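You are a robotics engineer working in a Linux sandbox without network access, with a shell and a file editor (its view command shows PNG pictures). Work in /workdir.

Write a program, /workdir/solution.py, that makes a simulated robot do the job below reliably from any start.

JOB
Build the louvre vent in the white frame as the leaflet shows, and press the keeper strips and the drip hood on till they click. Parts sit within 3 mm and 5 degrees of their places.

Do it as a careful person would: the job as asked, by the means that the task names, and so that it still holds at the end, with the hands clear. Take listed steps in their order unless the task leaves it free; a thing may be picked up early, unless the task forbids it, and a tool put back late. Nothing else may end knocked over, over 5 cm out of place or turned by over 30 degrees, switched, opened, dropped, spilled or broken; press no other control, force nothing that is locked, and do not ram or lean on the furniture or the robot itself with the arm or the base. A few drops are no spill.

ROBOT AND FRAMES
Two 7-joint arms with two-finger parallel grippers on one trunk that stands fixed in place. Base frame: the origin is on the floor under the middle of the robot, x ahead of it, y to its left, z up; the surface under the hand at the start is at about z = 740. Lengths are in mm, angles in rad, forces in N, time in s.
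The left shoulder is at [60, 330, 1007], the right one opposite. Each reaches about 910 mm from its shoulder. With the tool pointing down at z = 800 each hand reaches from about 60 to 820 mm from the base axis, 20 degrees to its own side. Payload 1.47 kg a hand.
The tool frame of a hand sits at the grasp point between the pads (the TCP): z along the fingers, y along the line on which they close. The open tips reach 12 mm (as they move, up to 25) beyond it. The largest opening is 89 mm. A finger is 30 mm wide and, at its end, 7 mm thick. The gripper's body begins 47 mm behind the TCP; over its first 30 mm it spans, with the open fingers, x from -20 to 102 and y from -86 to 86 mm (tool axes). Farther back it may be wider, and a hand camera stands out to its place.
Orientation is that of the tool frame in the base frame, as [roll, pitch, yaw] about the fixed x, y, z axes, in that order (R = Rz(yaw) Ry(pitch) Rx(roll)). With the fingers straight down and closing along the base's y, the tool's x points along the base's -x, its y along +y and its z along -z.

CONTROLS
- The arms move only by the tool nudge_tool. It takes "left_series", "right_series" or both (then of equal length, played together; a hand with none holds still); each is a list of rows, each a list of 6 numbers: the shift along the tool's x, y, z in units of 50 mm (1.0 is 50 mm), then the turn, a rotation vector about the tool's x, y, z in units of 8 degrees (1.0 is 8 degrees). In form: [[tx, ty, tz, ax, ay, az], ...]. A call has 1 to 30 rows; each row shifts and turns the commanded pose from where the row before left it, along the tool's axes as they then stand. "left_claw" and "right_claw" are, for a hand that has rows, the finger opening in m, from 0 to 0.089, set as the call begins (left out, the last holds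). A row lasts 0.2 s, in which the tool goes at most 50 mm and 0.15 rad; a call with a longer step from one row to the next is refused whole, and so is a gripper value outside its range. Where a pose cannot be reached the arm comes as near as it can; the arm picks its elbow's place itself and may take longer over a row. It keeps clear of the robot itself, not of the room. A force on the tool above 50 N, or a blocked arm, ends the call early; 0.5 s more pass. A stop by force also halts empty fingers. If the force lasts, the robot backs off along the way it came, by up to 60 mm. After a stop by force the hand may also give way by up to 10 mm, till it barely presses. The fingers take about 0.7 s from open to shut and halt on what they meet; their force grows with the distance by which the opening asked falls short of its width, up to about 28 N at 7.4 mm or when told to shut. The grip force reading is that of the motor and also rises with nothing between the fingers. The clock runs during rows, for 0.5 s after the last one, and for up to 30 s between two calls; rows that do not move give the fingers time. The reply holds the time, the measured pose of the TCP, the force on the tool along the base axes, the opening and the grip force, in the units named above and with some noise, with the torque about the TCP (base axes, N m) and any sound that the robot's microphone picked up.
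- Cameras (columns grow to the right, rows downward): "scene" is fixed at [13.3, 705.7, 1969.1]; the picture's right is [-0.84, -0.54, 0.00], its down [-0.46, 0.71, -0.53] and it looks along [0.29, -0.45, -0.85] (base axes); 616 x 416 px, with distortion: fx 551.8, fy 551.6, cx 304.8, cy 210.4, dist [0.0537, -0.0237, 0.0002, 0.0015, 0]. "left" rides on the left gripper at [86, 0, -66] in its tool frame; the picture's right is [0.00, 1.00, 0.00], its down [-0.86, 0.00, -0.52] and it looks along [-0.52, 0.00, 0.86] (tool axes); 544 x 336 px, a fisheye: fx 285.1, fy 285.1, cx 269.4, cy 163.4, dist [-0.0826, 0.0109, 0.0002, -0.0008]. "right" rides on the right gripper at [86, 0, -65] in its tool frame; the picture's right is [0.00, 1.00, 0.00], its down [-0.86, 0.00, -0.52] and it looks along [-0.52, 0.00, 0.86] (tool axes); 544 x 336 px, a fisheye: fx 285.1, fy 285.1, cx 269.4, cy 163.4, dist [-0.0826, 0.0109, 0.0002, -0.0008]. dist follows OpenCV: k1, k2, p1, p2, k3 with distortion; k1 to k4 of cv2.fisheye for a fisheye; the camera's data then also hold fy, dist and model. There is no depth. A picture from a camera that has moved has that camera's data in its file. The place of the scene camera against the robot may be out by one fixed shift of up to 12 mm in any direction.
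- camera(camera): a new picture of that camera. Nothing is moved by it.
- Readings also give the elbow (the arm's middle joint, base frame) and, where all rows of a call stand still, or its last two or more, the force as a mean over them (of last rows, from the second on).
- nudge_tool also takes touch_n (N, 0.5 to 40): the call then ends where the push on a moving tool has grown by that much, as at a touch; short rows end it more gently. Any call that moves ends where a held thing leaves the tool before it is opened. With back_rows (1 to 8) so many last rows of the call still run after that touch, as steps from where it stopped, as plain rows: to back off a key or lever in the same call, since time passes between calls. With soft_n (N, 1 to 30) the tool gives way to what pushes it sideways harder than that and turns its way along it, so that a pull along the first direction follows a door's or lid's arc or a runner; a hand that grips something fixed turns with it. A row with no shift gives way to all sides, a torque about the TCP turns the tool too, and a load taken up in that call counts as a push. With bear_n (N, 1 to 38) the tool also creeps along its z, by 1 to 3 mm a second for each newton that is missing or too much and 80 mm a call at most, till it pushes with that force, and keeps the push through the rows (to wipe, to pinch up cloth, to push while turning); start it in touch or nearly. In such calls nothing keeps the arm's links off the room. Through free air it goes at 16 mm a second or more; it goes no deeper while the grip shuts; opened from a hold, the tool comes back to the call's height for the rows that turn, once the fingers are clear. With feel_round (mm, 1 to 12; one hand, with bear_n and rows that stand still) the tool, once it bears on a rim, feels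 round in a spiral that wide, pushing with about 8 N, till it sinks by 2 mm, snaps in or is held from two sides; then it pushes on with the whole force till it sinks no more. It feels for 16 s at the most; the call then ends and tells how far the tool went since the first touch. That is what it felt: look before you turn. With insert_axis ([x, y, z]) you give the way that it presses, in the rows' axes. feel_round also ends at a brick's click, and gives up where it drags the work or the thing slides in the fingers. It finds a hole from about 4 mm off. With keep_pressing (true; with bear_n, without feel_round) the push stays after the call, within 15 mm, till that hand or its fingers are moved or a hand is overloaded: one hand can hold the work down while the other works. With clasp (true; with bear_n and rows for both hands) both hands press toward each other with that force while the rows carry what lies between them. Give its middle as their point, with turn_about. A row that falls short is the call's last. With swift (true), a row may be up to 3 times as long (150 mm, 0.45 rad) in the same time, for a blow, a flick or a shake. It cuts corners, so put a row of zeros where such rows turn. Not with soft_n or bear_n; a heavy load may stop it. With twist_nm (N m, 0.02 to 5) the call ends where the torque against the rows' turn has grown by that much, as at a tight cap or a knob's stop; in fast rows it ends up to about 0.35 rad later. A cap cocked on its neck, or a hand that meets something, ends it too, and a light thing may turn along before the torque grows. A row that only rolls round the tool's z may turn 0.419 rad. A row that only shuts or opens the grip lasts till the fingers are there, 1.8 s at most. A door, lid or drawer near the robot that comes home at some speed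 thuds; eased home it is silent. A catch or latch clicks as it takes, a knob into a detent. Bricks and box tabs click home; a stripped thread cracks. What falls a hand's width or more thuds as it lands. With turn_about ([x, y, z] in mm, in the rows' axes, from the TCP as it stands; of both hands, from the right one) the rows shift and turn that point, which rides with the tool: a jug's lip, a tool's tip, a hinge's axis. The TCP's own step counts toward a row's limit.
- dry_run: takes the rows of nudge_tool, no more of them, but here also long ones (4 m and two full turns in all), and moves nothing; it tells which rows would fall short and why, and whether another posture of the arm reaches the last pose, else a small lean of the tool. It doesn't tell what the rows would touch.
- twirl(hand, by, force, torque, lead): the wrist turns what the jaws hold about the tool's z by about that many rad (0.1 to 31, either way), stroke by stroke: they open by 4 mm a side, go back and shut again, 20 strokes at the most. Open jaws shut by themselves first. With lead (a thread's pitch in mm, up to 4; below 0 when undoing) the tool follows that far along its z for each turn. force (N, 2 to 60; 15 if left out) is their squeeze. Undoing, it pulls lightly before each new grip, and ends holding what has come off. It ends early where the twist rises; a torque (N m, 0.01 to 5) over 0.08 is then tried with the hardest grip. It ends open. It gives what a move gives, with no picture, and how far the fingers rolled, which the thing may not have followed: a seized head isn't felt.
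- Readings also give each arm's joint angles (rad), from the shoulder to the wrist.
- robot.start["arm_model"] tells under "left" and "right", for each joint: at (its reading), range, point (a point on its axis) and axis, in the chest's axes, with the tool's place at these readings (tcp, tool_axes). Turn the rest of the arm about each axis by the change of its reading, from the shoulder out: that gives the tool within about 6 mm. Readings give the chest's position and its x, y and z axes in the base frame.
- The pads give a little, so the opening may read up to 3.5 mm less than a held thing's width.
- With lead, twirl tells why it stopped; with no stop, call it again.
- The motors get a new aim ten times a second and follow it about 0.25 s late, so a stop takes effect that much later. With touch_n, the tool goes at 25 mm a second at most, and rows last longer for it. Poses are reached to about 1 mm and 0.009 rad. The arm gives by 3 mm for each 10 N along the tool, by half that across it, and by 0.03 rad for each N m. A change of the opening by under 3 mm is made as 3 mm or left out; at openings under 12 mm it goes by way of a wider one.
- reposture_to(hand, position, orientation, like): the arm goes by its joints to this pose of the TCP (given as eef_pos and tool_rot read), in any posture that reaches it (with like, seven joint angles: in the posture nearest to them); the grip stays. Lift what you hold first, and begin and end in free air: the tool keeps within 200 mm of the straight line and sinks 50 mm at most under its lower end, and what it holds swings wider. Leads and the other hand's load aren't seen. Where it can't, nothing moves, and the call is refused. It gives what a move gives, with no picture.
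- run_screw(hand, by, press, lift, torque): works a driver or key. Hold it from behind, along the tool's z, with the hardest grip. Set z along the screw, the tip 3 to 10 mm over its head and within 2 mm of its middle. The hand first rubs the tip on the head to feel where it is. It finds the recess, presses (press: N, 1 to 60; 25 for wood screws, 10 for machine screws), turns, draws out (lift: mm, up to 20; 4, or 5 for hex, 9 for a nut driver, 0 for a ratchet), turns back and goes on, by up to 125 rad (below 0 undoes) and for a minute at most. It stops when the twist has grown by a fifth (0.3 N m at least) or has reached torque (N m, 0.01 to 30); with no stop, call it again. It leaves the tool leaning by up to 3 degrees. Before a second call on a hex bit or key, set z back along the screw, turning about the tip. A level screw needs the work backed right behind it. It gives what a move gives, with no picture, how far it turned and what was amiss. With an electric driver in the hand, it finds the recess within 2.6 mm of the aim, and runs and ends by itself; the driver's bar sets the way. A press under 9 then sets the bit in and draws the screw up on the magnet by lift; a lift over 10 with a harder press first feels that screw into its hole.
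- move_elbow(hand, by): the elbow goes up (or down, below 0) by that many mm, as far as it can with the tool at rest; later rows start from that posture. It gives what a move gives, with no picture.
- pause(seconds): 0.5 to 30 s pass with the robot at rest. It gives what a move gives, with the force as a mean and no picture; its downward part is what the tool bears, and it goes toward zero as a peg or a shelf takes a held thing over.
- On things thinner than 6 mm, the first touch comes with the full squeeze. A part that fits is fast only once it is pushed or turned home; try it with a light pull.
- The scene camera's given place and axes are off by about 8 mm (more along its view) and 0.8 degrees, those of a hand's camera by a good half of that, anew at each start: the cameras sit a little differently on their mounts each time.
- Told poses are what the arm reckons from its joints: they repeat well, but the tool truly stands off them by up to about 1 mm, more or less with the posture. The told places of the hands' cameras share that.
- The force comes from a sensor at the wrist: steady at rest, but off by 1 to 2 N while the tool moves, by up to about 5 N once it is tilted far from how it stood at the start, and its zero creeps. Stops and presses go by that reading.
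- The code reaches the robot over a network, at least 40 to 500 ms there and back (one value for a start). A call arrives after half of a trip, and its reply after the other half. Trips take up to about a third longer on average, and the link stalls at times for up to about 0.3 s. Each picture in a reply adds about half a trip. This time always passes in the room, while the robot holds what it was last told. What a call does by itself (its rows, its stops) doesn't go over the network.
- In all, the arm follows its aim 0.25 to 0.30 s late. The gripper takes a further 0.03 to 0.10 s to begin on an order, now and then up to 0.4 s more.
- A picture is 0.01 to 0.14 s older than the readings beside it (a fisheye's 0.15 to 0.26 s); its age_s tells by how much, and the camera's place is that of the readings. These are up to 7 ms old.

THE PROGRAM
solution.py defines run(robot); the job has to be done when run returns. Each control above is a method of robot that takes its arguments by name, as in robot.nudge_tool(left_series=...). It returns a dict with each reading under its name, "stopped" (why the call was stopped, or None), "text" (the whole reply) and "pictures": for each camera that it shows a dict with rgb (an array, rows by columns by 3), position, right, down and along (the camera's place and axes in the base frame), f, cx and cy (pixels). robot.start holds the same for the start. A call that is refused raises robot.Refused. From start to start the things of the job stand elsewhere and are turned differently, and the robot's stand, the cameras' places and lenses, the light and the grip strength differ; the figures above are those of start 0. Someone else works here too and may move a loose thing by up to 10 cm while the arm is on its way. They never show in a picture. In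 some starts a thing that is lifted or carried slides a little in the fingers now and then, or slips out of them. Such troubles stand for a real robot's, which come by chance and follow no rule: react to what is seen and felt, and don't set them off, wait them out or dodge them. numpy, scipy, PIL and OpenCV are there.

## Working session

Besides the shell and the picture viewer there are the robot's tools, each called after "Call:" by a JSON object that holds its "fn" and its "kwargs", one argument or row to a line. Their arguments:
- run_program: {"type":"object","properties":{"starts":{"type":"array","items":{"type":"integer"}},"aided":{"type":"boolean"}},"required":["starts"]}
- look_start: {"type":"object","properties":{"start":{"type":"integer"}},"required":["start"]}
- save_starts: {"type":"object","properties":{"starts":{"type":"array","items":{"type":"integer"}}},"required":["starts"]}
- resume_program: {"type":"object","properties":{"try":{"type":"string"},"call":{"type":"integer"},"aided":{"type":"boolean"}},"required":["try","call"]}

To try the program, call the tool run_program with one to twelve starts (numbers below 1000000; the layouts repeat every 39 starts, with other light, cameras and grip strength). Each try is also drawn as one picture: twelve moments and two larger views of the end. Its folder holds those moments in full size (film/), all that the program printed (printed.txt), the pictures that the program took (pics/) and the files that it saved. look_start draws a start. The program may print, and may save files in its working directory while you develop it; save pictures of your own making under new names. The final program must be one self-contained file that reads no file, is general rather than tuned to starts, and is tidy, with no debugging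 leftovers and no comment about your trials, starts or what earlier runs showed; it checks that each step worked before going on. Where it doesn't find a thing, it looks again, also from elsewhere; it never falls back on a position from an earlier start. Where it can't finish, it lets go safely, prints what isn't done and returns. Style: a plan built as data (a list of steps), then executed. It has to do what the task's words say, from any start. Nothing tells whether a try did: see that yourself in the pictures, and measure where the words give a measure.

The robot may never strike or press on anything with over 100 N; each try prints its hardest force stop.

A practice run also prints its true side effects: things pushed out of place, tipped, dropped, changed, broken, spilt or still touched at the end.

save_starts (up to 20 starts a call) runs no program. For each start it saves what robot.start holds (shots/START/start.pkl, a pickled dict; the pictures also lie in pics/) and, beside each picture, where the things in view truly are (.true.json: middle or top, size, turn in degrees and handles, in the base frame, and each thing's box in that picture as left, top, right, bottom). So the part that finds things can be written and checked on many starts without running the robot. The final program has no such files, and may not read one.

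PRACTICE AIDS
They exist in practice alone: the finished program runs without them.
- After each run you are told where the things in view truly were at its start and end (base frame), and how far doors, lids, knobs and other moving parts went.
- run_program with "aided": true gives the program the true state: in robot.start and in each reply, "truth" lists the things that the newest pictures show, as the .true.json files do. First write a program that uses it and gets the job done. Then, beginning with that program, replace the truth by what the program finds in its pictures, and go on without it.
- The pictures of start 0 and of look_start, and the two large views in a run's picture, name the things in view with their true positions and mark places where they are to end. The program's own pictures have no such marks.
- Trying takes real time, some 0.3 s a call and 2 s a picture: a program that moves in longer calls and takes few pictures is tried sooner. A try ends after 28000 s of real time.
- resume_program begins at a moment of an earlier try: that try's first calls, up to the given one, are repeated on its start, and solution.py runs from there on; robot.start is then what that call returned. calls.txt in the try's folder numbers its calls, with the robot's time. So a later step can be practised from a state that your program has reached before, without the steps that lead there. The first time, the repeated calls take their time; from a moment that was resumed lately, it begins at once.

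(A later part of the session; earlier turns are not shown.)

```bash
cd /workdir; cat src/c_find.py src/c_find2.py
```

```text
# ---------------------------------------------------------------- the things of the job

def ramp(value, none, full):
    return np.clip((value - none) / (full - none), 0, 1)


def blueness(rgb):
    return (rgb[..., 2] - rgb[..., 0]) / (rgb.mean(-1) + 0.1)


COLOURS = {  # from 0 to 1, of colours that are given as multiples of the table's
    'red': lambda rgb: ramp(rgb[..., 0] / (rgb[..., 1] + 0.05), 1.3, 1.8),
    'white': lambda rgb: ramp(rgb.mean(-1), 1.0, 1.25),
    'paper': lambda rgb: ramp(blueness(rgb), 0.0, 0.06) * ramp(rgb.mean(-1), 0.7, 0.9),
    'black': lambda rgb: ramp(rgb[..., 0], 0.8, 0.5) * ramp(blueness(rgb), -0.2, 0),
    'bluish': lambda rgb: ramp(rgb[..., 2] - rgb[..., 0], -0.05, 0.1) * ramp(rgb[..., 0], 1.0, 0.8),
    'blue': lambda rgb: ramp(blueness(rgb), 0.02, 0.2) * ramp(rgb[..., 2], 0.35, 0.65),
}


@dataclass(eq=False)
class Kind:
    name: str
    shape: Shape          # what its edges look like
    hull: Shape           # what it hides and is in the way of
    colour: str
    level: float          # the height of the face by which it is found
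    patches: list         # rectangles (x0, x1, y0, y1) that have the colour, seen from above
    feet: tuple = (0,)    # heights at which it may stand, on the table or in a rack
    symmetric: bool = True


def bar(length, width, height, edges_above=-math.inf):
    return Shape([box(-length / 2, length / 2, -width / 2, width / 2, 0, height)], 4, edges_above)


FRAME = Kind('frame', frame_shape(), frame_shape(), 'red', 34.7, [(-127, -114, -55, 55)], symmetric=False)
LEAFLET = Kind('leaflet', Shape([prism([(0, 0), (0.2, 0), (142.2, 265), (142, 265)], 0, -210, 210)], 10),
               Shape([prism([(-8, 0), (290, 0), (150, 272), (132, 272)], 0, -220, 220)], 12),
               'paper', 0, [(-205, 205, 3, 12)], symmetric=False)
SCREEN = Kind('screen', screen_shape(), Shape([box(-106, 106, -78, 78, 0, 5), box(-1.5, 1.5, -20, 20, 5, 17)]),
              'blue', 5, [(-103, 103, 71, 75), (-103, 103, -75, -71), (-2, 2, -70, 70)])
COMB = Kind('comb', comb_shape(), bar(213, 12, COMB_HEIGHT), 'black', COMB_HEIGHT, [(-104, 104, -4, 4)], (0, 4), False)
SLAT = Kind('slat', bar(188, 3, 38, 17), bar(188, 3, 38), 'bluish', 38, [(-92, 92, 0, 0)], (5,))
KEEPER = Kind('keeper strip', bar(212, 19, 12.4), bar(212, 19, 12.4), 'white', 12.4, [(-104, 104, -7, 7)])
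HOOD = Kind('drip hood', hood_shape(), hood_shape(), 'blue', 14.7, [(-71, 71, -10, 7)], symmetric=False)


@dataclass(eq=False)
class Thing:
    kind: Kind
    pose: np.ndarray
    merit: float = 0.0

    def distance(self, points):
        return self.kind.hull.distance(moved(inv(self.pose), points))

    def outline(self):
        return moved(self.pose, self.kind.hull.points)


def overhead_view(shots, grid, table):
    """At each point of a level grid: the mean colour, in multiples of the table's, and the mean edge.

    An edge is a complex number: its strength, up to 1, at twice the angle of its normal.
    """
    colours, edges, weights = 0, 0, 1e-6
    for shot in shots:
        pixels, sight = shot.project(grid), shot.camera[:3, 3] - grid
        weight = shot.shows(pixels) * (300 * sight[..., 2] / (sight ** 2).sum(-1)) ** 3
        colour = sample(shot.rgb, pixels) / table_colour(shot, table)
        tone = np.log(colour + 0.15)
        slope = (cv2.Sobel(tone, -1, 1, 0) + 1j * cv2.Sobel(tone, -1, 0, 1)) ** 2
        colours = colours + weight[..., None] * colour
        edges = edges + weight * slope.sum(-1) / (abs(slope).sum(-1) + 0.15)
        weights = weights + weight
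    return colours / weights[..., None], edges / weights


def likely_poses(kind, shots, area, table, others, grain=2.0):
    """Yields scores and poses, best first, at which the kind's top face shows its colour and its edges."""
    x0, x1, y0, y1 = area
    grid = np.stack(np.meshgrid(np.arange(x0, x1, grain), np.arange(y0, y1, grain), [table]), -1)[:, :, 0]
    colours, edges = overhead_view(shots, grid + [0, 0, kind.level + np.mean(kind.feet)], table)
    colours = COLOURS[kind.colour](colours)
    for thing in others:
        local, hull = moved(inv(thing.pose), grid)[..., :2], thing.kind.hull
        colours[((local > hull.low[:2]) & (local < hull.high[:2])).all(-1)] = 0
    level = (abs(kind.shape.points[:, 2] - kind.level) < 0.5) & (abs(kind.shape.tangents[:, 2]) < 0.01)
    rim, tangents = kind.shape.points[level], kind.shape.tangents[level]
    face = np.array([(x, y, 0) for x0, x1, y0, y1 in kind.patches
                     for x in np.linspace(x0, x1, 9) for y in np.linspace(y0, y1, 5)])
    margin = int(2 * norm(rim, axis=1).max() / grain) + 4
    colours, edges = np.pad(colours, margin), np.pad(edges, margin)
    best, angles = np.zeros(colours.shape), np.zeros(colours.shape)
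    coloured = np.flatnonzero(colours > 0.25)
    for angle in np.arange(0, 180 if kind.symmetric else 360, 2.0):
        turned = turn('z', angle)
        to_face, to_rim = [(moved(turned, points) / grain).round().astype(int) @ [1, colours.shape[1], 0]
                           for points in (face, rim)]
        cells = coloured - to_face[len(face) // 2]
        cells = cells[colours.take(cells[:, None] + to_face[::6]).mean(1) > 0.35]
        normals = -(moved(turned, tangents) @ [1, 1j, 0]) ** 2
        score = (edges.take(cells[:, None] + to_rim) @ normals.conj()).real / len(rim)
        score *= colours.take(cells[:, None] + to_face).mean(1)
        better = score > best.flat[cells]
        best.flat[cells[better]], angles.flat[cells[better]] = score[better], angle
    best, angles = best[margin:-margin, margin:-margin], angles[margin:-margin, margin:-margin]
    while best.max() > 0.1:
        peak = np.unravel_index(best.argmax(), best.shape)
        pose = shift(*grid[peak]) @ turn('z', angles[peak])
        yield best[peak], pose
        best[(abs(moved(inv(pose), grid)[..., :2]) < kind.shape.high[:2] * [1, 0.5] + 8).all(-1)] = 0


def table_edge(shots, frame):
    """The frame's pose, drawn back to the long edge before it at which the table's colour ends."""
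    steps = np.arange(-400, -130, 1.5)
    grid = moved(frame, np.stack(np.meshgrid(steps, np.arange(-400, 400, 1.5), [0]), -1)[:, :, 0])
    colours, edges = overhead_view(shots, grid, frame[2, 3])
    bare = ramp(norm(colours - 1, axis=2), 0.5, 0.2)
    strength = (edges.real[:, :-6] * bare[:, 6:]).mean(0)
    return frame @ shift(steps[np.convolve(strength, (1, 2, 3, 2, 1), 'same').argmax()])


def best_shots(shots, point, count=6):
    """The pictures that show the point largest."""
    showing = [shot for shot in shots if shot.shows(shot.project(point + np.eye(3) * 40)).any()]
    return sorted(showing, key=lambda shot: norm(shot.camera[:3, 3] - point))[:count]


def search(kind, count, shots, area, table, others):
    """Up to so many things of a kind within the area, the surest first, that stand clear of the others."""
    found, flips, asides = [], (0, 180) if kind in (COMB, HOOD) else (0,), (0, 2.5, -2.5) if kind is SLAT else (0,)
    for score, seed in itertools.islice(likely_poses(kind, shots, area, table, others), 2 * count + 3 if shots else 0):
        near = best_shots(shots, seed[:3, 3])
        trials = [fit_on_plane(near, kind.shape, seed @ shift(0, aside, foot) @ turn('z', flip), others)
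                  for foot in kind.feet for flip in flips for aside in asides]
        pose, fit = max(trials, key=lambda trial: trial[1].support)
        pose, fit = fit_on_plane(near, kind.shape, slid_along(near, kind.shape, pose, others), others, (1.5, 1, 0.7))
        found.append(Thing(kind, pose, math.sqrt(score) * fit.support * min(1, fit.count / 60)))
    kept = []
    for thing in sorted(found, key=lambda thing: -thing.merit):
        if all((other.distance(thing.outline()) < -0.5).mean() < 0.03 for other in [*others, *kept]):
            kept.append(thing)
    return kept


# ---------------------------------------------------------------- parts that have fallen and may lie any way

def straight_edges(shot, focal=285):
    """The rays, in the base axes, to both ends of each long straight edge in a picture."""
    rays = np.stack(np.meshgrid(np.arange(-400, 400), np.arange(-240, 240), [focal]), -1)[:, :, 0]
    grey = sample(shot.rgb.mean(-1), shot.pixels(rays)).astype(np.uint8)
    ends = cv2.createLineSegmentDetector().detect(grey)[0].reshape(-1, 2, 2)
    ends = ends[norm(ends[:, 0] - ends[:, 1], axis=1) > 40]
    return (np.insert(ends, 2, 0, axis=2) + rays[0, 0]) @ shot.camera[:3, :3].T


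def line_evidence(shots, ends):
    """From 0 to 1: how clearly the pictures show an edge along each of the lines, which are given by their ends."""
    points, total, seen = np.linspace(ends[:, 0], ends[:, 1], 10, axis=1), 0, 10
    for shot in shots:
        pixels = shot.project(points)
        normals = unit(np.gradient(pixels, axis=1))[..., ::-1] * [-1, 1]
        before, after = sample(shot.rgb, pixels - normals), sample(shot.rgb, pixels + normals)
        contrast = np.minimum(10 * norm(after - before, axis=2) / (norm(after + before, axis=2) + 60), 1)
        total, seen = total + (contrast * shot.shows(pixels)).sum(1), seen + shot.shows(pixels).sum(1)
    return total / seen


def strange_lines(shots, length, table, others):
    """Yields the ends of the clearest edges on the table, of up to this length, that belong to no known thing."""
    lines, rays = [], {shot: straight_edges(shot) for shot in shots}
    for a, b in itertools.permutations(shots, 2):
        planes, eye = unit(np.cross(rays[b][:, 0], rays[b][:, 1])), a.camera[:3, 3]
        ends = eye + rays[a][:, :, None] * (planes @ (b.camera[:3, 3] - eye) / (rays[a] @ planes.T))[..., None]
        lines.append(ends.swapaxes(1, 2).reshape(-1, 2, 3))
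    lines = np.vstack(lines)
    spans = lines[:, 1] - lines[:, 0]
    lines = lines[(abs(lines[..., 2] - table - 45) < 48).all(1) & (abs(unit(spans)[:, 2]) < 0.55)
                  & (norm(spans, axis=1) > 50) & (norm(spans, axis=1) < length + 8)]
    for thing in others:
        lines = lines[(thing.distance(np.linspace(lines[:, 0], lines[:, 1], 5)) > 1.5).sum(0) > 2]
    lines = lines[:30000]
    scores = line_evidence(shots, lines) * norm(lines[:, 1] - lines[:, 0], axis=1) ** 0.3 if len(lines) else []
    lines = lines[np.argsort(scores)[::-1]]
    while len(lines):
        yield lines[0]
        lines = lines[norm(np.cross(lines - lines[0, 0], unit(lines[0, 1] - lines[0, 0])), axis=2).max(1) > 4]


def poses_along(kind, shots, line):
    """Yields scores and poses at which one long edge of the kind lies on the line and the others show best."""
    x, y, z = line[1] - line[0]
    axes = shift(*line.mean(0)) @ turn('z', math.degrees(math.atan2(y, x))) @ turn('y', -math.degrees(math.asin(z / norm((x, y, z)))))
    rolls = np.linspace(-30, 30, 121) if kind is SCREEN else np.arange(0, 360, 3.0)
    edges = np.array([[(s * norm((x, y, z)) / 2, *corner) for s in (-1, 1)] for corner in SECTIONS[kind]])
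    for corner, flip in itertools.product(SECTIONS[kind], (0, 180) if kind is HOOD else (0,)):
        poses = [axes @ turn('x', roll) @ turn('z', flip) @ inv(shift(0, *corner)) for roll in rolls]
        scores = line_evidence(shots, np.vstack([moved(pose, edges) for pose in poses])).reshape(len(rolls), -1)
        yield scores.mean(1).max(), poses[scores.mean(1).argmax()]


def fit_freely(shots, shape, pose, blockers, widths):
    fit = fit_edges(shots, shape, lambda values, shot: inv(shot.camera) @ pose @ motion(values),
                    (10, 10, 10, 15, 5, 5), widths, blockers)
    return pose @ motion(fit.values), fit


def search_fallen(kind, shots, table, others):
    """The likeliest part of a kind, lying any way, in a list that is empty if there is none."""
    lines = itertools.islice(strange_lines(shots, 2 * kind.hull.high[0], table, others), 20)
    seeds = sorted([seed for line in lines for seed in poses_along(kind, shots, line)], key=lambda seed: -seed[0])
    DBG.update(seeds=seeds)
    return seeds


SECTIONS = {SCREEN: [(-78, 5), (78, 5), (-68, 5), (68, 5)], COMB: [(-6, 0), (6, 0), (-6, 46.9), (6, 46.9)], SLAT: [(1.5, 0), (1.5, 38)],
            KEEPER: [(-9.5, 0), (9.5, 0), (-9.5, 12.4), (9.5, 12.4)], HOOD: [(-12.5, 0), (-12.5, 14.7), (-2.5, 14.7), (12.3, 2.6)]}
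DBG = {}
```

```bash
cd /workdir; cat src/d_robot.py src/e_plan.py
```

```text
# ---------------------------------------------------------------- arms and hands

UPPER_ARM, FOREARM = np.array([52.5, 0, 293]), np.array([-77.5, 0, 342.5])
WRIST, TOOL_LENGTH = np.array([-76, 0, 97.0]), 149.8
JOINT_LOW = np.array([-3.054, -2.024, -3.054, 0.76, -3.054, -0.7, -3.054])  # short of folding the hand back
JOINT_HIGH = np.array([3.054, 2.059, 3.054, 3.159, 3.054, 3.106, 3.054])
ROW_UNITS = np.array([50, 50, 50, 8, 8, 8])
WIDE_OPEN = 89


class Trouble(Exception):
    """Something did not go as planned."""


class Jam(Trouble):
    """A part is stuck where it cannot be taken out again."""


def about(axis, angles):
    """Rotation matrices for an array of joint angles."""
    i, j = {'y': (2, 0), 'z': (0, 1)}[axis]
    matrices = np.tile(np.eye(3), np.shape(angles) + (1, 1))
    matrices[..., i, i] = matrices[..., j, j] = np.cos(angles)
    matrices[..., j, i], matrices[..., i, j] = np.sin(angles), -np.sin(angles)
    return matrices


def wrapped(angles):
    return (angles + np.pi) % (2 * np.pi) - np.pi


def camera_at(position, azimuth, tilt):
    """The tool pose that puts the camera at the position, tilted from straight down toward the azimuth."""
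    facing = turn('z', azimuth) @ turn('y', CAMERA_TILT - tilt) @ DOWN
    return shift(*position) @ facing @ shift(*-CAMERA_MOUNT[:3, 3])


class Arm:
    """The kinematics of one arm."""

    def __init__(self, side):
        self.side, self.outward = side, 1 if side == 'left' else -1
        self.shoulder = np.array([60, 330 * self.outward, 1007.0])
        self.signs = np.array([-self.outward, 1] * 4)[:7]

    def chain(self, joints):
        """The tool's pose and the places of elbow and wrist, for one posture or many."""
        angles = (joints * self.signs).T
        upper = about('z', angles[0]) @ about('y', angles[1]) @ about('z', angles[2])
        fore = upper @ about('y', angles[3])
        flange = fore @ about('z', angles[4]) @ about('y', angles[5])
        elbow = self.shoulder + upper @ UPPER_ARM
        wrist = elbow + fore @ FOREARM
        tool = np.tile(np.eye(4), joints.shape[:-1] + (1, 1))
        tool[..., :3, :3] = flange @ about('z', angles[6] + np.pi)
        tool[..., :3, 3] = wrist + flange @ (WRIST + [0, 0, TOOL_LENGTH])
        return tool, elbow, wrist

    def postures(self, tool):
        """Joint angles that give the tool this pose, for a close series of angles of the last joint."""
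        q7 = np.linspace(-3.05, 3.05, 240)
        flange = tool[:3, :3] @ about('z', -q7 - np.pi)
        reach = tool[:3, 3] - flange @ (WRIST + [0, 0, TOOL_LENGTH]) - self.shoulder
        bend = ((reach ** 2).sum(1) - UPPER_ARM @ UPPER_ARM - FOREARM @ FOREARM) / (2 * norm(UPPER_ARM) * norm(FOREARM))
        q4 = math.atan2(*UPPER_ARM[::2]) - math.atan2(*FOREARM[::2]) + np.arccos(np.clip(bend, -1, 1))
        in_forearm, in_flange = about('y', -q4) @ UPPER_ARM + FOREARM, np.einsum('nji,nj->ni', flange, reach)
        sine = -in_flange[:, 1] / in_forearm[:, 0]
        fits = (abs(bend) < 1) & (abs(sine) < 1)
        q4, q7, flange, in_forearm, in_flange, sine = (v[fits] for v in (q4, q7, flange, in_forearm, in_flange, sine))
        found = []
        for q5 in (np.arcsin(sine), wrapped(np.pi - np.arcsin(sine))):
            q6 = wrapped(np.arctan2(np.cos(q5) * in_forearm[:, 0], in_forearm[:, 2])
                         - np.arctan2(in_flange[:, 0], in_flange[:, 2]))
            upper = flange @ about('y', -q6) @ about('z', -q5) @ about('y', -q4)
            for s in (1, -1):
                q1, q2 = np.arctan2(s * upper[:, 1, 2], s * upper[:, 0, 2]), s * np.arccos(upper[:, 2, 2].clip(-1, 1))
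                found.append(np.c_[q1, q2, np.arctan2(s * upper[:, 2, 1], -s * upper[:, 2, 0]), q4, q5, q6, q7])
        joints = np.vstack(found) * self.signs
        return joints[((joints > JOINT_LOW) & (joints < JOINT_HIGH)).all(1)]

    def strain(self, joints):
        """How awkward postures are: near the joints' limits, twisted, or with a low elbow."""
        margin = np.minimum(joints - JOINT_LOW, JOINT_HIGH - joints)
        sag = np.maximum(0, 1200 - self.chain(joints)[1][..., 2]) / 150
        return np.maximum(0, 0.5 - margin) ** 2 @ [20, 20, 20, 10, 20, 20, 20] + sag ** 2 \
            + joints ** 2 @ [0.1, 0, 0.3, 0, 0.3, 0, 0]

    def effort(self, *tools):
        """The least strain with which the hardest of the poses can be held; infinite if it is out of reach."""
        return max(self.strain(self.postures(tool)).min(initial=math.inf) for tool in tools)

    def follow(self, tools):
        """The postures for the first pose, and for each the mean cost of going on through the others."""
        options = self.postures(tools[-1])
        costs = self.strain(options)
        for tool in reversed(tools[:-1]):
            earlier = self.postures(tool)
            onward = costs + 4 * cdist(earlier, options, 'sqeuclidean')
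            options, costs = earlier, self.strain(earlier) + onward.min(1, initial=math.inf)
        return options, costs / len(tools)

    def ranked_postures(self, tools, near):
        """Yields a few unlike postures for the first pose from which the others follow smoothly, best first."""
        options, costs = self.follow(tools)
        costs = costs + 0.2 * ((options - near) ** 2).sum(1)
        for _ in range(5):
            if costs.min(initial=math.inf) < math.inf:
                best = options[costs.argmin()]
                yield best
                costs[abs(options - best).max(1) < 0.7] = math.inf


class Hand(Arm):
    """One hand of the robot. It keeps the pose last commanded (aim) and what it holds (load, in tool axes)."""

    def __init__(self, robot, side, readings):
        super().__init__(side)
        self.robot, self.readings = robot, readings
        self.mount, self.offsets, self.calibrated = CAMERA_MOUNT, np.zeros(7), False
        self.aim, self.load, self.clicks = self.pose, None, 0
        resting = self.postures(shift(300, 560 * self.outward, 1080) @ turn('z', -40 * self.outward) @ DOWN)
        self.rest = resting[self.strain(resting).argmin()]

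    def reading(self, name):
        return np.array(self.readings[f'{self.side}_{name}'], float)

    @property
    def leverage(self):
        """How the tool shifts and turns, in its own axes, for a degree of each joint."""
        tool, *others = self.chain(self.joints + np.radians(np.eye(8, 7, -1) / 100))[0]
        return 100 * np.array([difference(tool, other) for other in others])

    @property
    def pose(self):
        """The tool's pose as told, put right for the offsets of the joints."""
        told = shift(*self.reading('eef_pos'))
        told[:3, :3] = Rotation.from_euler('xyz', self.reading('tool_rot')).as_matrix()
        return told @ motion(self.offsets @ self.leverage)

    @property
    def joints(self):
        return self.reading('joint angles')

    @property
    def gap(self):
        return float(self.reading('finger_gap'))

    def call(self, control, **arguments):
        """Works a control of the robot; gives the reason why it stopped early, or an empty text."""
        reply = getattr(self.robot, control)(**arguments)
        self.readings.update(reply)
        self.clicks += bool(re.search(r'heard.*(snap|click)', reply['text']))
        return reply['stopped'] or ''

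    def give_up(self, reason):
        self.aim = self.pose
        raise Trouble(f'the {self.side} hand was stopped: {reason}')

    def move(self, goal, stride=40.0, touch=None, opening=None, still=0):
        """Goes straight to the goal, by stride mm a row; tells whether a touch of so many N ended the move."""
        start, way = self.aim, difference(self.aim, goal)
        poses = between(start, goal, stride, 7) + [goal] * still
        rows = [(difference(a, b) / ROW_UNITS).round(6).tolist() for a, b in zip(poses, poses[1:])]
        options = {'touch_n': touch} if touch else {}
        if opening is not None:
            options[f'{self.side}_claw'] = opening / 1000
        for first in range(0, len(rows), 30):
            reason = self.call('nudge_tool', **{f'{self.side}_series': rows[first:first + 30]}, **options)
            if touch and "row's line" in reason:
                done = difference(start, self.pose)[:3] @ way[:3] / (way[:3] @ way[:3])
                self.aim = start @ motion(way * np.clip(done, 0, 1))
                return True
            if reason:
                self.give_up(reason)
        self.aim = goal
        return False

    def correct(self, goal):
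        """The aim that brings the tool to the goal, in view of how it now stands off its aim."""
        return goal @ inv(self.pose) @ self.aim

    def grip(self, opening):
        """Sets the opening; should something slip from between the fingers meanwhile, they go on."""
        for _ in range(3):
            with contextlib.suppress(Trouble):
                return self.move(self.aim, opening=opening)
        return self.move(self.aim, opening=opening)

    def swing(self, joints):
        """Goes by the joints to a posture."""
        tool = self.chain(joints)[0]
        reason = self.call('reposture_to', hand=self.side, position=tool[:3, 3].tolist(), like=joints.tolist(),
                           orientation=Rotation.from_matrix(tool[:3, :3]).as_euler('xyz').tolist())
        if reason:
            self.give_up(reason)
        self.aim = tool @ motion(self.offsets @ self.leverage)

    def feel(self):
        """Force and torque (N mm) on the tool at rest, in the base axes."""
        self.call('pause', seconds=0.6)
        return np.array([self.reading('ft_force'), 1000 * self.reading('torque')])

    def bear(self, push, free):
        """Presses with a force, given in the base axes, till that is reached or something clicks, and eases off.

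        The arm gives unevenly, so it is steered by how the force differs from its reading in free air.
        """
        start, clicks = self.aim, self.clicks
        with contextlib.suppress(Trouble):
            for _ in range(14):
                missing = push + self.reading('ft_force') - free
                if self.clicks > clicks or missing @ unit(push) < 3:
                    break
                self.move(shift(*np.clip(0.25 * missing, -6, 6)) @ self.aim, stride=3, still=1)
        self.move(start, stride=6)

    def shoot(self):
        self.call('pause', seconds=0.6)
        return Shot(self, self.robot.camera(camera=self.side)['pictures'][self.side])


# ---------------------------------------------------------------- grasps and the plan

@functools.cache
def hand_shape(gap):
    return Shape(hand_prisms(gap), 6)


def clearance(shape, pose, things):
    """How near a shape at this pose comes to the nearest of the things, up to 60 mm."""
    points, least = moved(pose, shape.points), 60.0
    for thing in things:
        local, hull = moved(inv(thing.pose), points), thing.kind.hull
        near = ((local > hull.low - least) & (local < hull.high + least)).all(1)
        if near.any():
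            least = min(least, hull.distance(local[near]).min(), shape.distance(moved(inv(pose), thing.outline())).min())
    return least


@dataclass(eq=False)
class Grasp:
    tool: np.ndarray      # in the part's axes
    width: float
    opening: float
    closing: float
    cost: float
    upset: np.ndarray     # how the closing fingers turn the part

    def taking(self, part):
        """The part's pose once the fingers have closed on it."""
        return part.pose @ self.upset


def pinches(width, opening, top, tips, offsets, pitches, yaws=(0, 180), closing=0):
    """Grasps across a part, with the lowest corner of the fingers at one of the heights in tips.

    Offsets shift the pinched patch from the part's middle and pitches lean the hand, both toward its camera.
    The first of each series is the one preferred.
    """
    for tip, offset, pitch, yaw in itertools.product(tips, offsets, pitches, yaws):
        tool = shift(z=tip + 15 * abs(math.sin(math.radians(pitch)))) @ turn('y', -pitch) @ shift(z=tip_reach(width))
        pad = moved(tool, np.mgrid[-14.5:15, 0:1, 0.5:40].reshape(3, -1).T - [0, 0, tip_reach(width)])
        middle = pad[pad[:, 2] < top, 0].mean()
        cost = 0.3 * abs(tip - tips[0]) + 0.08 * abs(offset) + 0.06 * abs(pitch - pitches[0])
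        yield Grasp(turn('z', yaw) @ shift(-offset - middle) @ tool @ DOWN, width, opening, closing, cost, np.eye(4))


def upsetting(grasps, axis, angles, cost, height=0):
    """Grasps that come at a far part askew, and so turn it about an axis at this height."""
    return [replace(grasp, upset=turn_about(axis, angle, (0, 0, height)), cost=grasp.cost + cost + abs(angle) / 10)
            for grasp in grasps for angle in angles]


GRASPS = {
    SCREEN: [*pinches(3.5, 20, 17, (5.7,), (0,), (0, -15, 15, -30), (90, 270))],
    COMB: [*pinches(12, 24, COMB_HEIGHT, (29,), (0, 27, -27, 54), (0, -15, 15, -30, -45)),
           *upsetting(pinches(12, 28, COMB_HEIGHT, (29,), (0, 27), (0, -15, -30)), 'x', (8, -8, 12, -12), 10, 38)],
    SLAT: [*pinches(3, 12, 38, (19, 24), (0, 20, -20), (0, -15, 15, -30))],
    KEEPER: [*pinches(19, 27, 12.4, (3, 6.5), (0, 25, -25, 50, -50), (0, -15, 15, -30, -45))],
    HOOD: [*pinches(24.8, 32, 6, (-15, -11), (45, -45, 54, -54), (0, -15, 15, -30, -45))],
}
MAKESHIFT = {KEEPER: [*pinches(19, 23.5, 12.4, (6.5,), (90, -90), (0, -15, 15, -30))]}  # to get it out of a tight place
# The hood's sloping lip holds only by its very edge, so on the table it can just be slid; it is lifted by an overhang.
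SLIDING = [*pinches(24.8, 34, 3, (1,), (0,), (0, -15, -30, -45), closing=15)]
TURNING = upsetting(pinches(20, 52, 8, (1,), (0,), (-45,), closing=12), 'z', (25, -25, 40, -40), 0)
FINGER_TIPS = [*pinches(0, 0, 1.2, (0,), (0,), (0, -15, 15, -30, 30, -45))]

AS_IT_IS = (np.eye(4),)
EITHER_END = (np.eye(4), turn('z', 180))
LEANING = tuple(turn_about('x', angle, (0, -7.5, 11)) for angle in (0, 4, 8, 12))


@dataclass
class Step:
    task: str
    kind: Kind
    seat: np.ndarray      # where the part belongs, in the frame's axes
    way: tuple            # heights over the seat: start of the way in, places to feel that it runs free, end
    slack: float          # so far short of the end it may be let go
    top: np.ndarray       # where the finger tips feel for the seated part, in its axes
    variants: tuple = AS_IT_IS  # turns of the part on its way in that do as well
    push: float = 0       # with so many N a part that clicks is pushed while it is still held
    presses: tuple = ()   # places along a part that clicks at which the finger tips press it home
    firmness: float = 0   # and with so many N
    sweep: np.ndarray = None  # the line along which the finger tips meet a raised end of a slat


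def slot(k):
    """The seat of the slat in slot k, counted from the red block."""
    mouth = shift(FIRST_SLOT + k * SLOT_PITCH, 0, FLOOR + COMB_HEIGHT)
    return mouth @ turn('y', -SLOT_LEAN) @ turn('z', 90) @ shift(z=-44)


SIDES = (('left', 1), ('right', -1))
UPRIGHT = turn('x', SLOT_LEAN)
PLAN = [
    Step('lay the insect screen into the frame', SCREEN, shift(z=FLOOR), (56, 42, 0), 10,
         shift(z=17) @ turn('z', 90), EITHER_END),
    *[Step(f'stand a comb along the {side} wall', COMB, shift(0, s * (COMB_SEAT - 0.7), FLOOR), (56, 42, 22, 0), 3.5,
           shift(2, 0, COMB_HEIGHT)) for side, s in SIDES],
    *[Step(f'slide slat {SLOT_COUNT - k} into its slots', SLAT, slot(k), (56, 5), 20,
           shift(z=38), EITHER_END, sweep=shift(0, -4, 49)) for k in range(SLOT_COUNT - 1, 0, -1)],
    Step('start the last slat in its slots by the near wall and let it slide home', SLAT, slot(0), (56, 25.5), 8,
         shift(0, -1.5, 38) @ UPRIGHT @ shift(y=3), EITHER_END, sweep=shift(z=47) @ UPRIGHT @ shift(y=2.5)),
    *[Step(f'press a keeper strip onto the {side} comb', KEEPER, shift(0, s * COMB_SEAT, 56.7), (18, 0), 11,
           shift(z=12.4), EITHER_END, push=22, presses=(0, 70, -70), firmness=32) for side, s in SIDES],
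    Step('press the drip hood onto the far wall', HOOD, shift(116.1, 0, 48) @ turn('z', -90), (22, 3), 6.5,
         shift(0, -7.5, 14.7) @ turn('z', 90), LEANING, presses=(0, 45, -45), firmness=38),
]
```

```bash
cd /workdir; cat src/f_bench.py
```

```text
# ---------------------------------------------------------------- getting about and looking

AIR = 105     # hands travel so high over the table
REACH = 1000  # and get at nothing farther ahead than this


def obstacle(*limits):
    shape = Shape([box(*limits)], 20)
    return Kind('obstacle', shape, shape, '', 0, [])


RACKS = {SLAT: obstacle(-62, 62, -15, 15, 0, 20), COMB: obstacle(-58, 58, -20, 20, 0, 20)}
TABLE_TOP, ARM_BASE = obstacle(-2, 900, -900, 900, -40, 0), obstacle(-75, 75, -75, 75, -300, 60)


class Bench:
    """The two hands and what they know of the table."""

    def __init__(self, robot):
        readings = dict(robot.start)
        self.hands = [Hand(robot, side, readings) for side in ('right', 'left')]
        self.table, self.frame, self.top = TABLE_HEIGHT, None, None
        self.fixed, self.loose, self.racks = [], [], {}
        self.bases = [Thing(ARM_BASE, shift(*hand.shoulder)) for hand in self.hands]

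    def things(self, but=None):
        return [thing for thing in self.fixed + self.loose if thing is not but]

    def obstacles(self, but):
        return [*self.things(but), *self.racks.values(), *self.bases]

    @staticmethod
    def bodies(gap, load, tool):
        return [(hand_shape(round(gap)), tool)] + ([(load.kind.hull, tool @ load.pose)] if load else [])

    def height(self, gap, load, tool):
        """How far the lowest point of a hand and its load is over the table."""
        return min(moved(pose, shape.points)[:, 2].min() for shape, pose in self.bodies(gap, load, tool)) - self.table

    def on_table(self, pose):
        return shift(*pose[:2, 3], self.table) @ turn('z', heading(pose))

    def raised(self, gap, load, tool):
        return shift(z=max(0, AIR - self.height(gap, load, tool))) @ tool

    def is_free(self, hand, postures):
        """Whether arm, hand and load stay in free air in all of these postures."""
        for tool, elbow, wrist in zip(*hand.chain(postures)):
            links = np.vstack([np.linspace(elbow, wrist, 5), np.linspace(wrist, (tool @ shift(z=-150))[:3, 3], 3)])
            if self.height(hand.gap, hand.load, tool) < AIR - 22 or links[:, 2].min() < self.table + 140:
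                return False
            if any(thing.distance(links).min() < 70 for thing in self.fixed):
                return False
            if any(clearance(*body, self.fixed) < 10 for body in self.bodies(hand.gap, hand.load, tool)):
                return False
        return True

    def routes(self, hand, end):
        """Yields the straight swing, then detours that pass higher and nearer to the shoulder."""
        yield [end]
        middle = (hand.joints + end) / 2
        tool = hand.chain(middle)[0]
        inward = unit((hand.shoulder - tool[:3, 3]) * [1, 1, 0])
        for up, back in ((60, 0), (60, 80), (140, 80), (140, 170), (220, 220)):
            options = hand.postures(shift(*inward * back) @ shift(z=up) @ self.raised(hand.gap, hand.load, tool))
            if len(options):
                yield [options[norm(options - middle, axis=1).argmin()], end]
        yield [hand.rest, end]

    def free_routes(self, hand, end):
        for route in self.routes(hand, end):
            if self.is_free(hand, np.vstack([np.linspace(a, b, 16)[1:] for a, b in zip([hand.joints, *route], route)])):
                yield route

    def swing_to(self, hand, postures, opening=None):
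        """Lifts the hand into free air, sets its opening, and swings it to the first posture to which there is a way."""
        lifted = self.raised(hand.gap, hand.load, hand.aim)
        if lifted[2, 3] > hand.aim[2, 3] + 5:
            hand.move(lifted, stride=25)
        if opening is not None and abs(hand.gap - opening) > 1:
            hand.grip(opening)
        for joints in postures:
            for route in itertools.islice(self.free_routes(hand, joints), 2):
                with contextlib.suppress(hand.robot.Refused):
                    for posture in route:
                        hand.swing(posture)
                    return
        raise Trouble(f'the {hand.side} hand finds no free way')

    def park(self, but=None):
        for hand in self.hands:
            if hand is not but and abs(hand.joints - hand.rest).max() > 0.2:
                self.swing_to(hand, [hand.rest])

    def travel(self, hand, tools, opening=None):
        """Takes the hand to the first pose, ready for the others; the other hand makes room."""
        self.park(but=hand)
        self.swing_to(hand, hand.ranked_postures(tools, hand.joints), opening)

    def viewpoints(self, hand, point, distance, tilts):
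        """Yields strain and tool pose for the ways in which the hand's camera can look at a point."""
        for azimuth, tilt in itertools.product(range(-180, 180, 30), tilts):
            back = (turn('z', azimuth) @ turn('y', -tilt))[:3, 2]
            tool = camera_at(point + distance * back, azimuth, tilt + 6)
            strain = hand.effort(tool)
            if strain < 6 and self.height(WIDE_OPEN, None, tool) > AIR \
                    and clearance(hand_shape(WIDE_OPEN), tool, self.fixed) > 35:
                yield strain + norm(difference(hand.aim, tool)[3:]) / 300, tool

    def look(self, point, count=1, distance=280, tilts=(5, 20, 35), hands=None):
        """Pictures of a point from up to so many sides, taken by the hand that gets there more easily."""
        for distance, tilts in ((distance, tilts), (distance + 80, (35, 50)), (distance + 180, (50, 60))):
            choices = [(hand, list(self.viewpoints(hand, point, distance, tilts))) for hand in hands or self.hands]
            hand, views = max(choices, key=lambda choice: sum(1 / (1 + strain) for strain, _ in choice[1]))
            if views:
                break
        chosen = []
        while views and len(chosen) < count:
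            scores = [min([norm(difference(tool, other)[3:]) for other in chosen], default=0) / 20 - strain
                      for strain, tool in views]
            chosen.append(views.pop(np.argmax(scores))[1])
        return self.pictures(hand, sorted(chosen, key=heading))

    def pictures(self, hand, tools):
        shots = []
        for tool in tools:
            with contextlib.suppress(Trouble):
                self.travel(hand, [tool], WIDE_OPEN)
                shots.append(hand.shoot())
        return shots

    def sweep(self, x):
        """Pictures of the whole table from higher up than anything on it."""
        views = ((400, -15, 15), (140, 0, 15), (140, 0, 42), (300, -15, 42))
        return [shot for hand in self.hands for shot in self.pictures(
            hand, [camera_at((x, y * hand.outward, 1150), azimuth * hand.outward, tilt) for y, azimuth, tilt in views])]

    def find_frame(self):
        """Finds the frame and calibrates both arms and their cameras on it, keeping off whatever stands behind it."""
        shots = []
        for x in (430, 500, 360):
            shots += self.sweep(x)
            for frame in search(FRAME, 1, shots, (300, 850, -350, 400), self.table, [])[:1]:
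                self.fixed = [frame, Thing(LEAFLET, frame.pose @ shift(140) @ turn('z', -90))]
                for hand in self.hands:
                    shots += self.look(frame.pose[:3, 3] + [0, 0, 30], 6, 290, (5, 20, 35, 50), [hand])
                pose = calibrate(self.hands, shots, FRAME.shape, frame.pose)
                if pose is not None:
                    frame.pose, self.frame, self.table = pose, frame, pose[2, 3]
                    return shots
        raise Trouble('the frame is not to be found')

    def scan(self, count=1, distance=330):
        """Pictures of the table all round the frame."""
        spots = ((-40, -300), (250, -300), (250, 0), (250, 300), (-40, 280), (-130, 0))
        return [shot for x, y in spots for shot in self.look(self.frame.pose[:3, 3] + [x, y, 0], count, distance)]

    def table_area(self):
        return self.top.pose[0, 3] - 70, REACH, -640, 700

    def survey(self, kinds):
        """Finds the frame, the leaflet, the table's edge and so many parts of each kind."""
        shots = self.find_frame()
        for leaflet in search(LEAFLET, 1, shots, (self.frame.pose[0, 3], 1080, -640, 700), self.table, [self.frame])[:1]:
            self.fixed = [self.frame, leaflet]
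        shots += self.scan()
        self.top = Thing(TABLE_TOP, table_edge(shots, self.frame.pose))
        for kind, count in kinds.items():
            self.loose += search(kind, count, shots, self.table_area(), self.table, self.things())[:count]
        self.racks = {part: Thing(RACKS[part.kind], part.pose @ shift(z=self.table - part.pose[2, 3]))
                      for part in self.loose if part.pose[2, 3] > self.table + 2}

    def find_again(self, kind, last_seen):
        """Looks for a part round the places where it was last seen, then all over the table."""
        for x, y, _ in last_seen:
            area = x - 230, min(x + 230, REACH), y - 230, y + 230
            yield from search(kind, 1, self.look(np.array([x, y, self.table]), 3), area, self.table, self.things())[:1]
        yield from search(kind, 2, self.scan(2, 300), self.table_area(), self.table, self.things())[:2]
```

```bash
cd /workdir; cat src/g_job.py
```

```text
# ---------------------------------------------------------------- building

@dataclass
class Carry:
    hand: Hand
    grasp: Grasp
    variant: np.ndarray = None  # how the part is turned on its way into its seat, if it goes there
    track: tuple = ()           # else the poses through which it goes to a spot where it is taken anew


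SURE = 2.0  # the merit of a part that has been in a hand
PLAY_IN_HAND = {COMB: (1, 0.3, 3, 0.4, 2, 0.4), HOOD: (0.05, 1.5, 3, 5, 2, 0.5)}  # shifts and turns, in the part's axes


def handiest(costs):
    """Of the holds whose costs are given, the three cheapest of each hand."""
    ranked = sorted(costs, key=lambda hold: (hold[0].side, costs[hold]))
    return [hold for _, holds in itertools.groupby(ranked, lambda hold: hold[0]) for hold in list(holds)[:3]]


class Builder(Bench):
    """Picks the parts up and builds them in."""

    def __init__(self, robot):
        super().__init__(robot)
        self.in_hand, self.hand_at_frame = None, None

    @property
    def clicks(self):
        return sum(hand.clicks for hand in self.hands)

    def course(self, grasp, kind, poses):
        """The tool poses that hold a part in the given poses, after one in free air over the first."""
        tools = [pose @ grasp.tool for pose in poses]
        return [self.raised(grasp.opening, kind and Thing(kind, inv(grasp.tool)), tools[0]), *tools]

    def cost(self, hand, grasp, part, poses):
        """How awkward it is to hold the part in a series of poses; infinite where it cannot be done."""
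        above, *_, tool = self.course(grasp, part.kind, poses)
        strain = hand.effort(above, tool)
        if strain > 8:
            return math.inf
        room = clearance(hand_shape(grasp.opening), tool, [self.top, *self.obstacles(part)])
        if room < 0.3 or clearance(hand_shape(grasp.opening), above, self.fixed) < 12:
            return math.inf
        return strain + max(0, 3 - room)

    def holds(self, part, grasps):
        """The cost of each hand and grasp that can take the part where it is."""
        costs = {(hand, grasp): grasp.cost + self.cost(hand, grasp, part, [grasp.taking(part)])
                 for hand in self.hands for grasp in grasps}
        return {hold: cost for hold, cost in costs.items() if cost < math.inf}

    def way_in(self, step, variant):
        return [self.frame.pose @ step.seat @ variant @ shift(z=height) for height in step.way]

    def seating(self, hold, part, step):
        """The cost of leading the part into its seat with this hold, and the variant that is best for that."""
        costs = [40 * math.sqrt(1 - variant[2, 2]) + self.cost(*hold, part, self.way_in(step, variant))
                 for variant in step.variants]
        return min(costs), step.variants[np.argmin(costs)]

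    def relays(self, part, picks, ends):
        """Yields cost and carry for the ways to set a part down at a spot from which it can go to its seat."""
        firsts, seconds = handiest(picks), handiest(ends)
        for x, y, angle in itertools.product(range(-90, 211, 60), (-330, -260, -190, 190, 260, 330), range(0, 360, 30)):
            spot = self.frame.pose @ shift(x, y) @ turn('z', angle)
            if clearance(part.kind.hull, spot, self.obstacles(part)) > 40:
                onward = min((ends[hold] + self.cost(*hold, part, [spot]) for hold in seconds), default=math.inf)
                for hold in firsts if onward < math.inf else ():
                    yield onward + picks[hold] + self.cost(*hold, part, [spot]), Carry(*hold, track=(spot,))

    def tracks(self, part, ends):
        """Yields cost and track for the ways to slide a part over the table's edge, or at least nearer to it."""
        for y in (-320, -285, -355):
            corners = [shift(*(self.frame.pose @ shift(x, y) - part.pose)[:3, 3]) @ part.pose for x in (90, 180)]
            if norm((corners[0] - part.pose)[:3, 3]) > 80:
                yield 40, (corners[0],)
            for angle in (0, 180):
                end = self.top.pose @ shift(20, y) @ turn('z', angle)
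                onward = min((cost + self.cost(*hold, part, [end]) for hold, cost in ends.items()), default=math.inf)
                yield from ((onward, track) for track in [(end,), *[(corner, end) for corner in corners]])

    def slides(self, part, ends):
        """Yields cost and carry for the free tracks along which a hand can slide the part."""
        firsts = self.holds(part, SLIDING)
        for cost, track in self.tracks(part, ends):
            poses = [pose for a, b in zip((part.pose, *track), track) for pose in between(a, b, 25, 15)[1:]]
            rooms = [clearance(part.kind.hull, pose, self.obstacles(part)) for pose in poses]
            for hand, grasp in handiest(firsts) if cost < math.inf and min(rooms) > 3 else ():
                tools = [pose @ grasp.tool for pose in (part.pose, *poses[::-3][::-1])]
                effort = hand.follow(tools)[1].min(initial=math.inf) * len(tools) / 3 + 30 / min(rooms)
                yield cost + grasp.cost + effort + sum(self.cost(hand, grasp, part, [pose]) for pose in track), \
                    Carry(hand, grasp, track=track)

    def turns(self, part):
        """Yields cost and carry for the ways to turn a far part on the spot, so that a leaning hand can take it."""
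        for (hand, grasp), cost in self.holds(part, TURNING).items():
            if clearance(part.kind.hull, grasp.taking(part), self.obstacles(part)) > 3:
                yield cost, Carry(hand, grasp, track=(grasp.taking(part),))

    def choices(self, part, step):
        """Yields groups of costs and carries: first those that lead straight into the seat, then the roundabout."""
        picks = self.holds(part, GRASPS[part.kind])
        seatings = {hold: self.seating(hold, part, step) for hold in picks}
        yield [(picks[hold] + cost, Carry(*hold, variant)) for hold, (cost, variant) in seatings.items()]
        ends = {hold: self.seating(hold, part, step)[0] + hold[1].cost
                for hold in itertools.product(self.hands, GRASPS[part.kind])}
        ends = {hold: cost for hold, cost in ends.items() if cost < math.inf}
        picks.update(self.holds(part, MAKESHIFT.get(part.kind, ())))
        yield self.slides(part, ends) if part.kind is HOOD else self.relays(part, picks, ends)
        yield self.turns(part)

    def plan_carry(self, part, step):
        """The best way to take the part on toward its seat, or None if it is out of reach."""
        for options in self.choices(part, step):
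            cost, carry = min(options, key=lambda option: option[0], default=(math.inf, None))
            if cost < math.inf:
                return carry
        return None

    def look_over(self, part, carry):
        """Brings the hand over the part, the last joint a quarter turn off, and takes a picture from the side."""
        hand, course = carry.hand, self.course(carry.grasp, part.kind, [carry.grasp.taking(part)])
        self.park(but=hand)
        turned = [joints - np.eye(7)[6] * math.copysign(math.pi / 2, joints[6]) * s
                  for joints in hand.ranked_postures(course, hand.joints) for s in (1, -1)]
        try:
            self.swing_to(hand, [joints for joints in turned if abs(joints[6]) < JOINT_HIGH[6]], WIDE_OPEN)
        except Trouble:
            return self.look(part.pose[:3, 3], 2, 240)
        return [hand.shoot()]

    def confirm(self, part, shots):
        """Corrects the part's pose from close by; tells whether it is there at all.

        Unless the part has been moved, its heading is better known from the many earlier pictures.
        """
        shape, others, trials = part.kind.shape, self.things(part), []
        for across, angle in ((0, 0), (5, 0), (-5, 0), (10, 0), (-10, 0), (0, 6), (0, -6)):
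            rough = fit_on_plane(shots, shape, part.pose @ slide((0, across, 0, angle)), others, (5, 3, 1.5))[0]
            trials.append(fit_on_plane(shots, shape, slid_along(shots, shape, rough, others), others, (2, 1, 0.7)))
        new_pose, new_fit = max(trials, key=lambda trial: trial[1].support)
        part.pose, fit = fit_on_plane(shots, shape, part.pose, others, (2, 1.5, 1, 1), (3, 3, 1, 0.005))
        if new_fit.support > fit.support + (0 if norm(difference(part.pose, new_pose)) > 3 else 0.15):
            part.pose, fit = new_pose, new_fit
        return fit.support > 0.52

    def candidates(self, kind):
        """Yields the surest of the known parts of a kind, then those that a new search turns up."""
        known = sorted([part for part in self.loose if part.kind is kind], key=lambda part: -part.merit)[:1]
        yield from known
        for part in self.find_again(kind, [part.pose[:3, 3] for part in known]):
            self.loose.append(part)
            yield part

    def approach(self, step):
        """Ends with a hand over a part that has just been seen in its place; gives the part and the carry."""
        for part in self.candidates(step.kind):
            for _ in range(4):
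                carry, before = self.plan_carry(part, step), part.pose
                if carry is None or not self.confirm(part, self.look_over(part, carry)):
                    break
                cost = self.cost(carry.hand, carry.grasp, part, [carry.grasp.taking(part)])
                if norm(difference(before, part.pose)) < 6 and cost < math.inf:
                    return part, carry
            self.loose.remove(part)
            if part.merit < SURE:
                self.racks.pop(part, None)
        raise Trouble(f'no {step.kind.name} is to be found within reach')

    def leave(self, part, pose):
        """Notes where a part has been left; it is the next of its kind to be taken."""
        part.pose, part.merit = pose, SURE
        if part not in self.loose:
            self.loose.append(part)

    @staticmethod
    def descend(hand, goal, stride=5.0):
        """Moves toward the goal for as long as it gets on; gives the distance that is left."""
        left = math.inf
        while True:
            touched = hand.move(goal, stride, touch=4)
            before, left = left, norm(difference(hand.pose, goal)[:3])
            if not touched or left > before - 1:
                return left

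    @staticmethod
    def check_grip(hand, grasp):
        if not (max(1.2, grasp.width - 3.5) < hand.gap < grasp.width + 2.5 and hand.reading('grip_force') > 6):
            raise Trouble('the part is not in the fingers')

    def pick_up(self, part, hand, grasp):
        above, tool = self.course(grasp, part.kind, [grasp.taking(part)])
        self.travel(hand, [above, tool], grasp.opening)
        hand.move(shift(z=55) @ tool, stride=25)
        if self.descend(hand, tool) > 4:
            raise Trouble(f'something keeps the hand from the {part.kind.name}')
        hand.grip(grasp.closing)
        hand.load = Thing(part.kind, motion(difference(hand.pose, tool) * [1, 0, 1, 0, 1, 0]) @ inv(grasp.tool))
        self.in_hand = part, hand, grasp
        self.loose.remove(part)
        self.check_grip(hand, grasp)
        hand.move(shift(z=25) @ tool, stride=8)
        if self.height(grasp.opening, None, tool) < 0:
            hand.move(shift(50, 0, 55) @ tool, stride=12)
        hand.move(self.raised(hand.gap, hand.load, hand.aim), stride=20)
        self.check_grip(hand, grasp)

    def slide(self, part, hand, grasp, track):
        """Pinches the part with the finger tips on the table, and slides it along the track as far as it goes."""
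        poses = [pose for a, b in zip((grasp.taking(part), *track), track) for pose in between(a, b, 80, 30)]
        above, tool, *onward = self.course(grasp, None, poses)
        self.travel(hand, [above, tool, *onward], grasp.opening)
        self.descend(hand, shift(z=3) @ tool)
        hand.move(shift(z=-5) @ tool, stride=1, touch=3)
        height = (hand.pose - tool)[2, 3]
        if height > 2:
            raise Trouble(f'something keeps the hand from the {part.kind.name}')
        hand.move(shift(z=height - 1.5) @ tool)
        hand.grip(grasp.closing)
        with contextlib.suppress(Trouble):
            for pose in track:
                if hand.move(shift(z=height - 1) @ pose @ grasp.tool, stride=5, touch=20):
                    break
        reached = hand.pose @ inv(grasp.tool)
        self.leave(part, self.on_table(reached))
        hand.grip(grasp.opening)

    def release(self, hand, grasp):
        hand.grip(grasp.opening)
        hand.load, self.in_hand = None, None

    def set_down(self, spot):
        part, hand, grasp = self.in_hand
        self.travel(hand, self.course(grasp, part.kind, [spot]))
        self.check_grip(hand, grasp)
        self.descend(hand, spot @ shift(z=-1) @ inv(hand.load.pose), 3)
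        self.release(hand, grasp)
        self.leave(part, spot)

    @staticmethod
    def measure(hand):
        """Corrects from a picture how the load sits in the hand."""
        shot, load = hand.shoot(), hand.load
        starts = [load.pose @ shift(z=-slid) for slid in (0, 4, 8)]
        fits = [fit_edges([shot], load.kind.shape, lambda values, _: inv(hand.mount) @ start @ motion(values),
                          PLAY_IN_HAND[load.kind], (6, 4, 2, 1, 0.7)) for start in starts]
        best = np.argmax([fit.support for fit in fits])
        load.pose = starts[best] @ motion(fits[best].values)

    def lead_in(self, hand, way, step):
        """Leads the load along its way. Gives None if it got in, else the torque about its cross axis."""
        tools = [pose @ inv(hand.load.pose) for pose in way]
        hand.move(shift(z=8) @ tools[0], stride=10, still=2)
        aims = [hand.correct(tool) for tool in tools]
        self.descend(hand, aims[0], 4)
        free, clicks = hand.feel(), hand.clicks
        for aim in aims[1:]:
            left = self.descend(hand, aim, 2.5)
            torque = (hand.feel() - free)[1] @ way[0][:3, 1]
            if left > step.slack or (abs(torque) > 200 and aim is not aims[-1]):
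                return torque
        if step.push:
            hand.bear(np.array([0, 0, -step.push]), free[0])
        return torque if step.push and hand.clicks == clicks and left > 2 else None

    def build_in(self, step, variant):
        part, hand, grasp = self.in_hand
        self.travel(hand, self.course(grasp, part.kind, self.way_in(step, variant)))
        above, along = hand.aim, 0.0
        for across in (0, 0, 0.8, -0.8, 1.6, -1.6):
            self.check_grip(hand, grasp)
            if part.kind in PLAY_IN_HAND:
                self.measure(hand)
            way = [pose @ shift(along, across) for pose in self.way_in(step, variant)]
            torque = self.lead_in(hand, way, step)
            if torque is None:
                break
            along += 0.7 * np.sign(torque) * (abs(torque) > 100)
            hand.move(way[0] @ inv(hand.load.pose), stride=5)
            hand.move(above, stride=10)
        else:
            raise Trouble(f'the {part.kind.name} does not go in')
        self.release(hand, grasp)
        self.leave(part, way[-1] @ shift(z=-step.way[-1]) @ inv(variant))
        hand.move(way[-1] @ shift(z=35) @ inv(way[-1]) @ hand.aim, stride=8)

    def stroke(self, part, start, end, push=0):
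        """Moves shut finger tips from start through end till they touch, and pushes on with so many N.

        Gives how far short of the end they stay.
        """
        costs = {(hand, tips): tips.cost + self.cost(hand, tips, part, [start, end]) + 3 * (hand is not self.hand_at_frame)
                 for hand in self.hands for tips in FINGER_TIPS}
        hand, tips = min(costs, key=costs.get)
        if costs[hand, tips] == math.inf:
            raise Trouble(f'the finger tips cannot get at the {part.kind.name}')
        direction = unit(end[:3, 3] - start[:3, 3])
        self.travel(hand, self.course(tips, None, [start, end]), 0)
        hand.move(start @ tips.tool, stride=12, still=2)
        free = hand.reading('ft_force')
        if hand.move(shift(*direction * 10) @ end @ tips.tool, stride=2, touch=5) and push:
            hand.bear(direction * push, free)
        short = direction @ (end @ tips.tool - hand.pose)[:3, 3]
        hand.move(start @ tips.tool, stride=10)
        return short

    def press(self, part, spot, push=0):
        """Presses on a spot of the part; gives how much higher than in its seat the part is there."""
        height = self.stroke(part, part.pose @ spot @ shift(z=22), part.pose @ spot, push)
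        if height < -2.5:
            raise Trouble(f'the {part.kind.name} has been lost')
        return height

    def settle(self, part, step, clicks):
        """Presses the part home, if need be after sweeping a raised end off a wall; tells whether it is seated."""
        for _ in range(3 if step.sweep is not None else 1):
            for along in step.presses:
                if self.clicks == clicks:
                    self.press(part, shift(along) @ step.top, step.firmness)
            height = self.press(part, step.top)
            if height < 2.5 and (not step.presses or self.clicks > clicks):
                return True
            for end in (1, -1) if step.sweep is not None else ():
                self.stroke(part, *[part.pose @ shift(end * along) @ step.sweep for along in (125, 95)])
        self.leave(part, part.pose @ shift(z=height))
        return False

    def attempt(self, step):
        for _ in range(5):
            part, carry = self.approach(step)
            if carry.grasp in SLIDING + TURNING:
                self.slide(part, carry.hand, carry.grasp, carry.track)
                continue
            self.pick_up(part, carry.hand, carry.grasp)
            if not carry.track:
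                break
            self.set_down(carry.track[-1])
        else:
            raise Trouble(f'the {part.kind.name} cannot be brought to the frame')
        clicks, self.hand_at_frame = self.clicks, carry.hand
        self.build_in(step, carry.variant)
        if not self.settle(part, step, clicks):
            raise (Jam if part.kind is SLAT else Trouble)(f'the {part.kind.name} is not in its seat')
        self.loose.remove(part)
        self.fixed.append(part)

    def let_go(self):
        """Puts back what a hand still holds, or else down where it is, and notes where it was left."""
        if self.in_hand is not None:
            part, hand, grasp = self.in_hand
            with contextlib.suppress(Trouble):
                self.check_grip(hand, grasp)
                return self.set_down(grasp.taking(part))
            with contextlib.suppress(Trouble):
                self.check_grip(hand, grasp)
                self.descend(hand, shift(z=-self.height(hand.gap, hand.load, hand.aim)) @ hand.aim)
            below = self.on_table(hand.pose @ hand.load.pose)
            self.leave(part, below if norm((below - part.pose)[:2, 3]) > 30 else grasp.taking(part))
            self.release(hand, grasp)

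    def carry_out(self, step):
        for attempts_left in reversed(range(8)):
            try:
                return self.attempt(step)
            except Trouble as trouble:
                self.let_go()
                if isinstance(trouble, Jam) or not attempts_left:
                    raise


def run(robot):
    builder, steps = Builder(robot), list(PLAN)
    try:
        builder.survey({kind: sum(step.kind is kind for step in steps) for kind in (SCREEN, COMB, KEEPER, HOOD, SLAT)})
        while steps:
            builder.carry_out(steps[0])
            steps.pop(0)
        print('The louvre vent is built.')
    except (Trouble, robot.Refused) as trouble:
        print(f'Stopped: {trouble}. Not done: ' + '; '.join(step.task for step in steps))
    with contextlib.suppress(Trouble, robot.Refused):
        builder.park()
```

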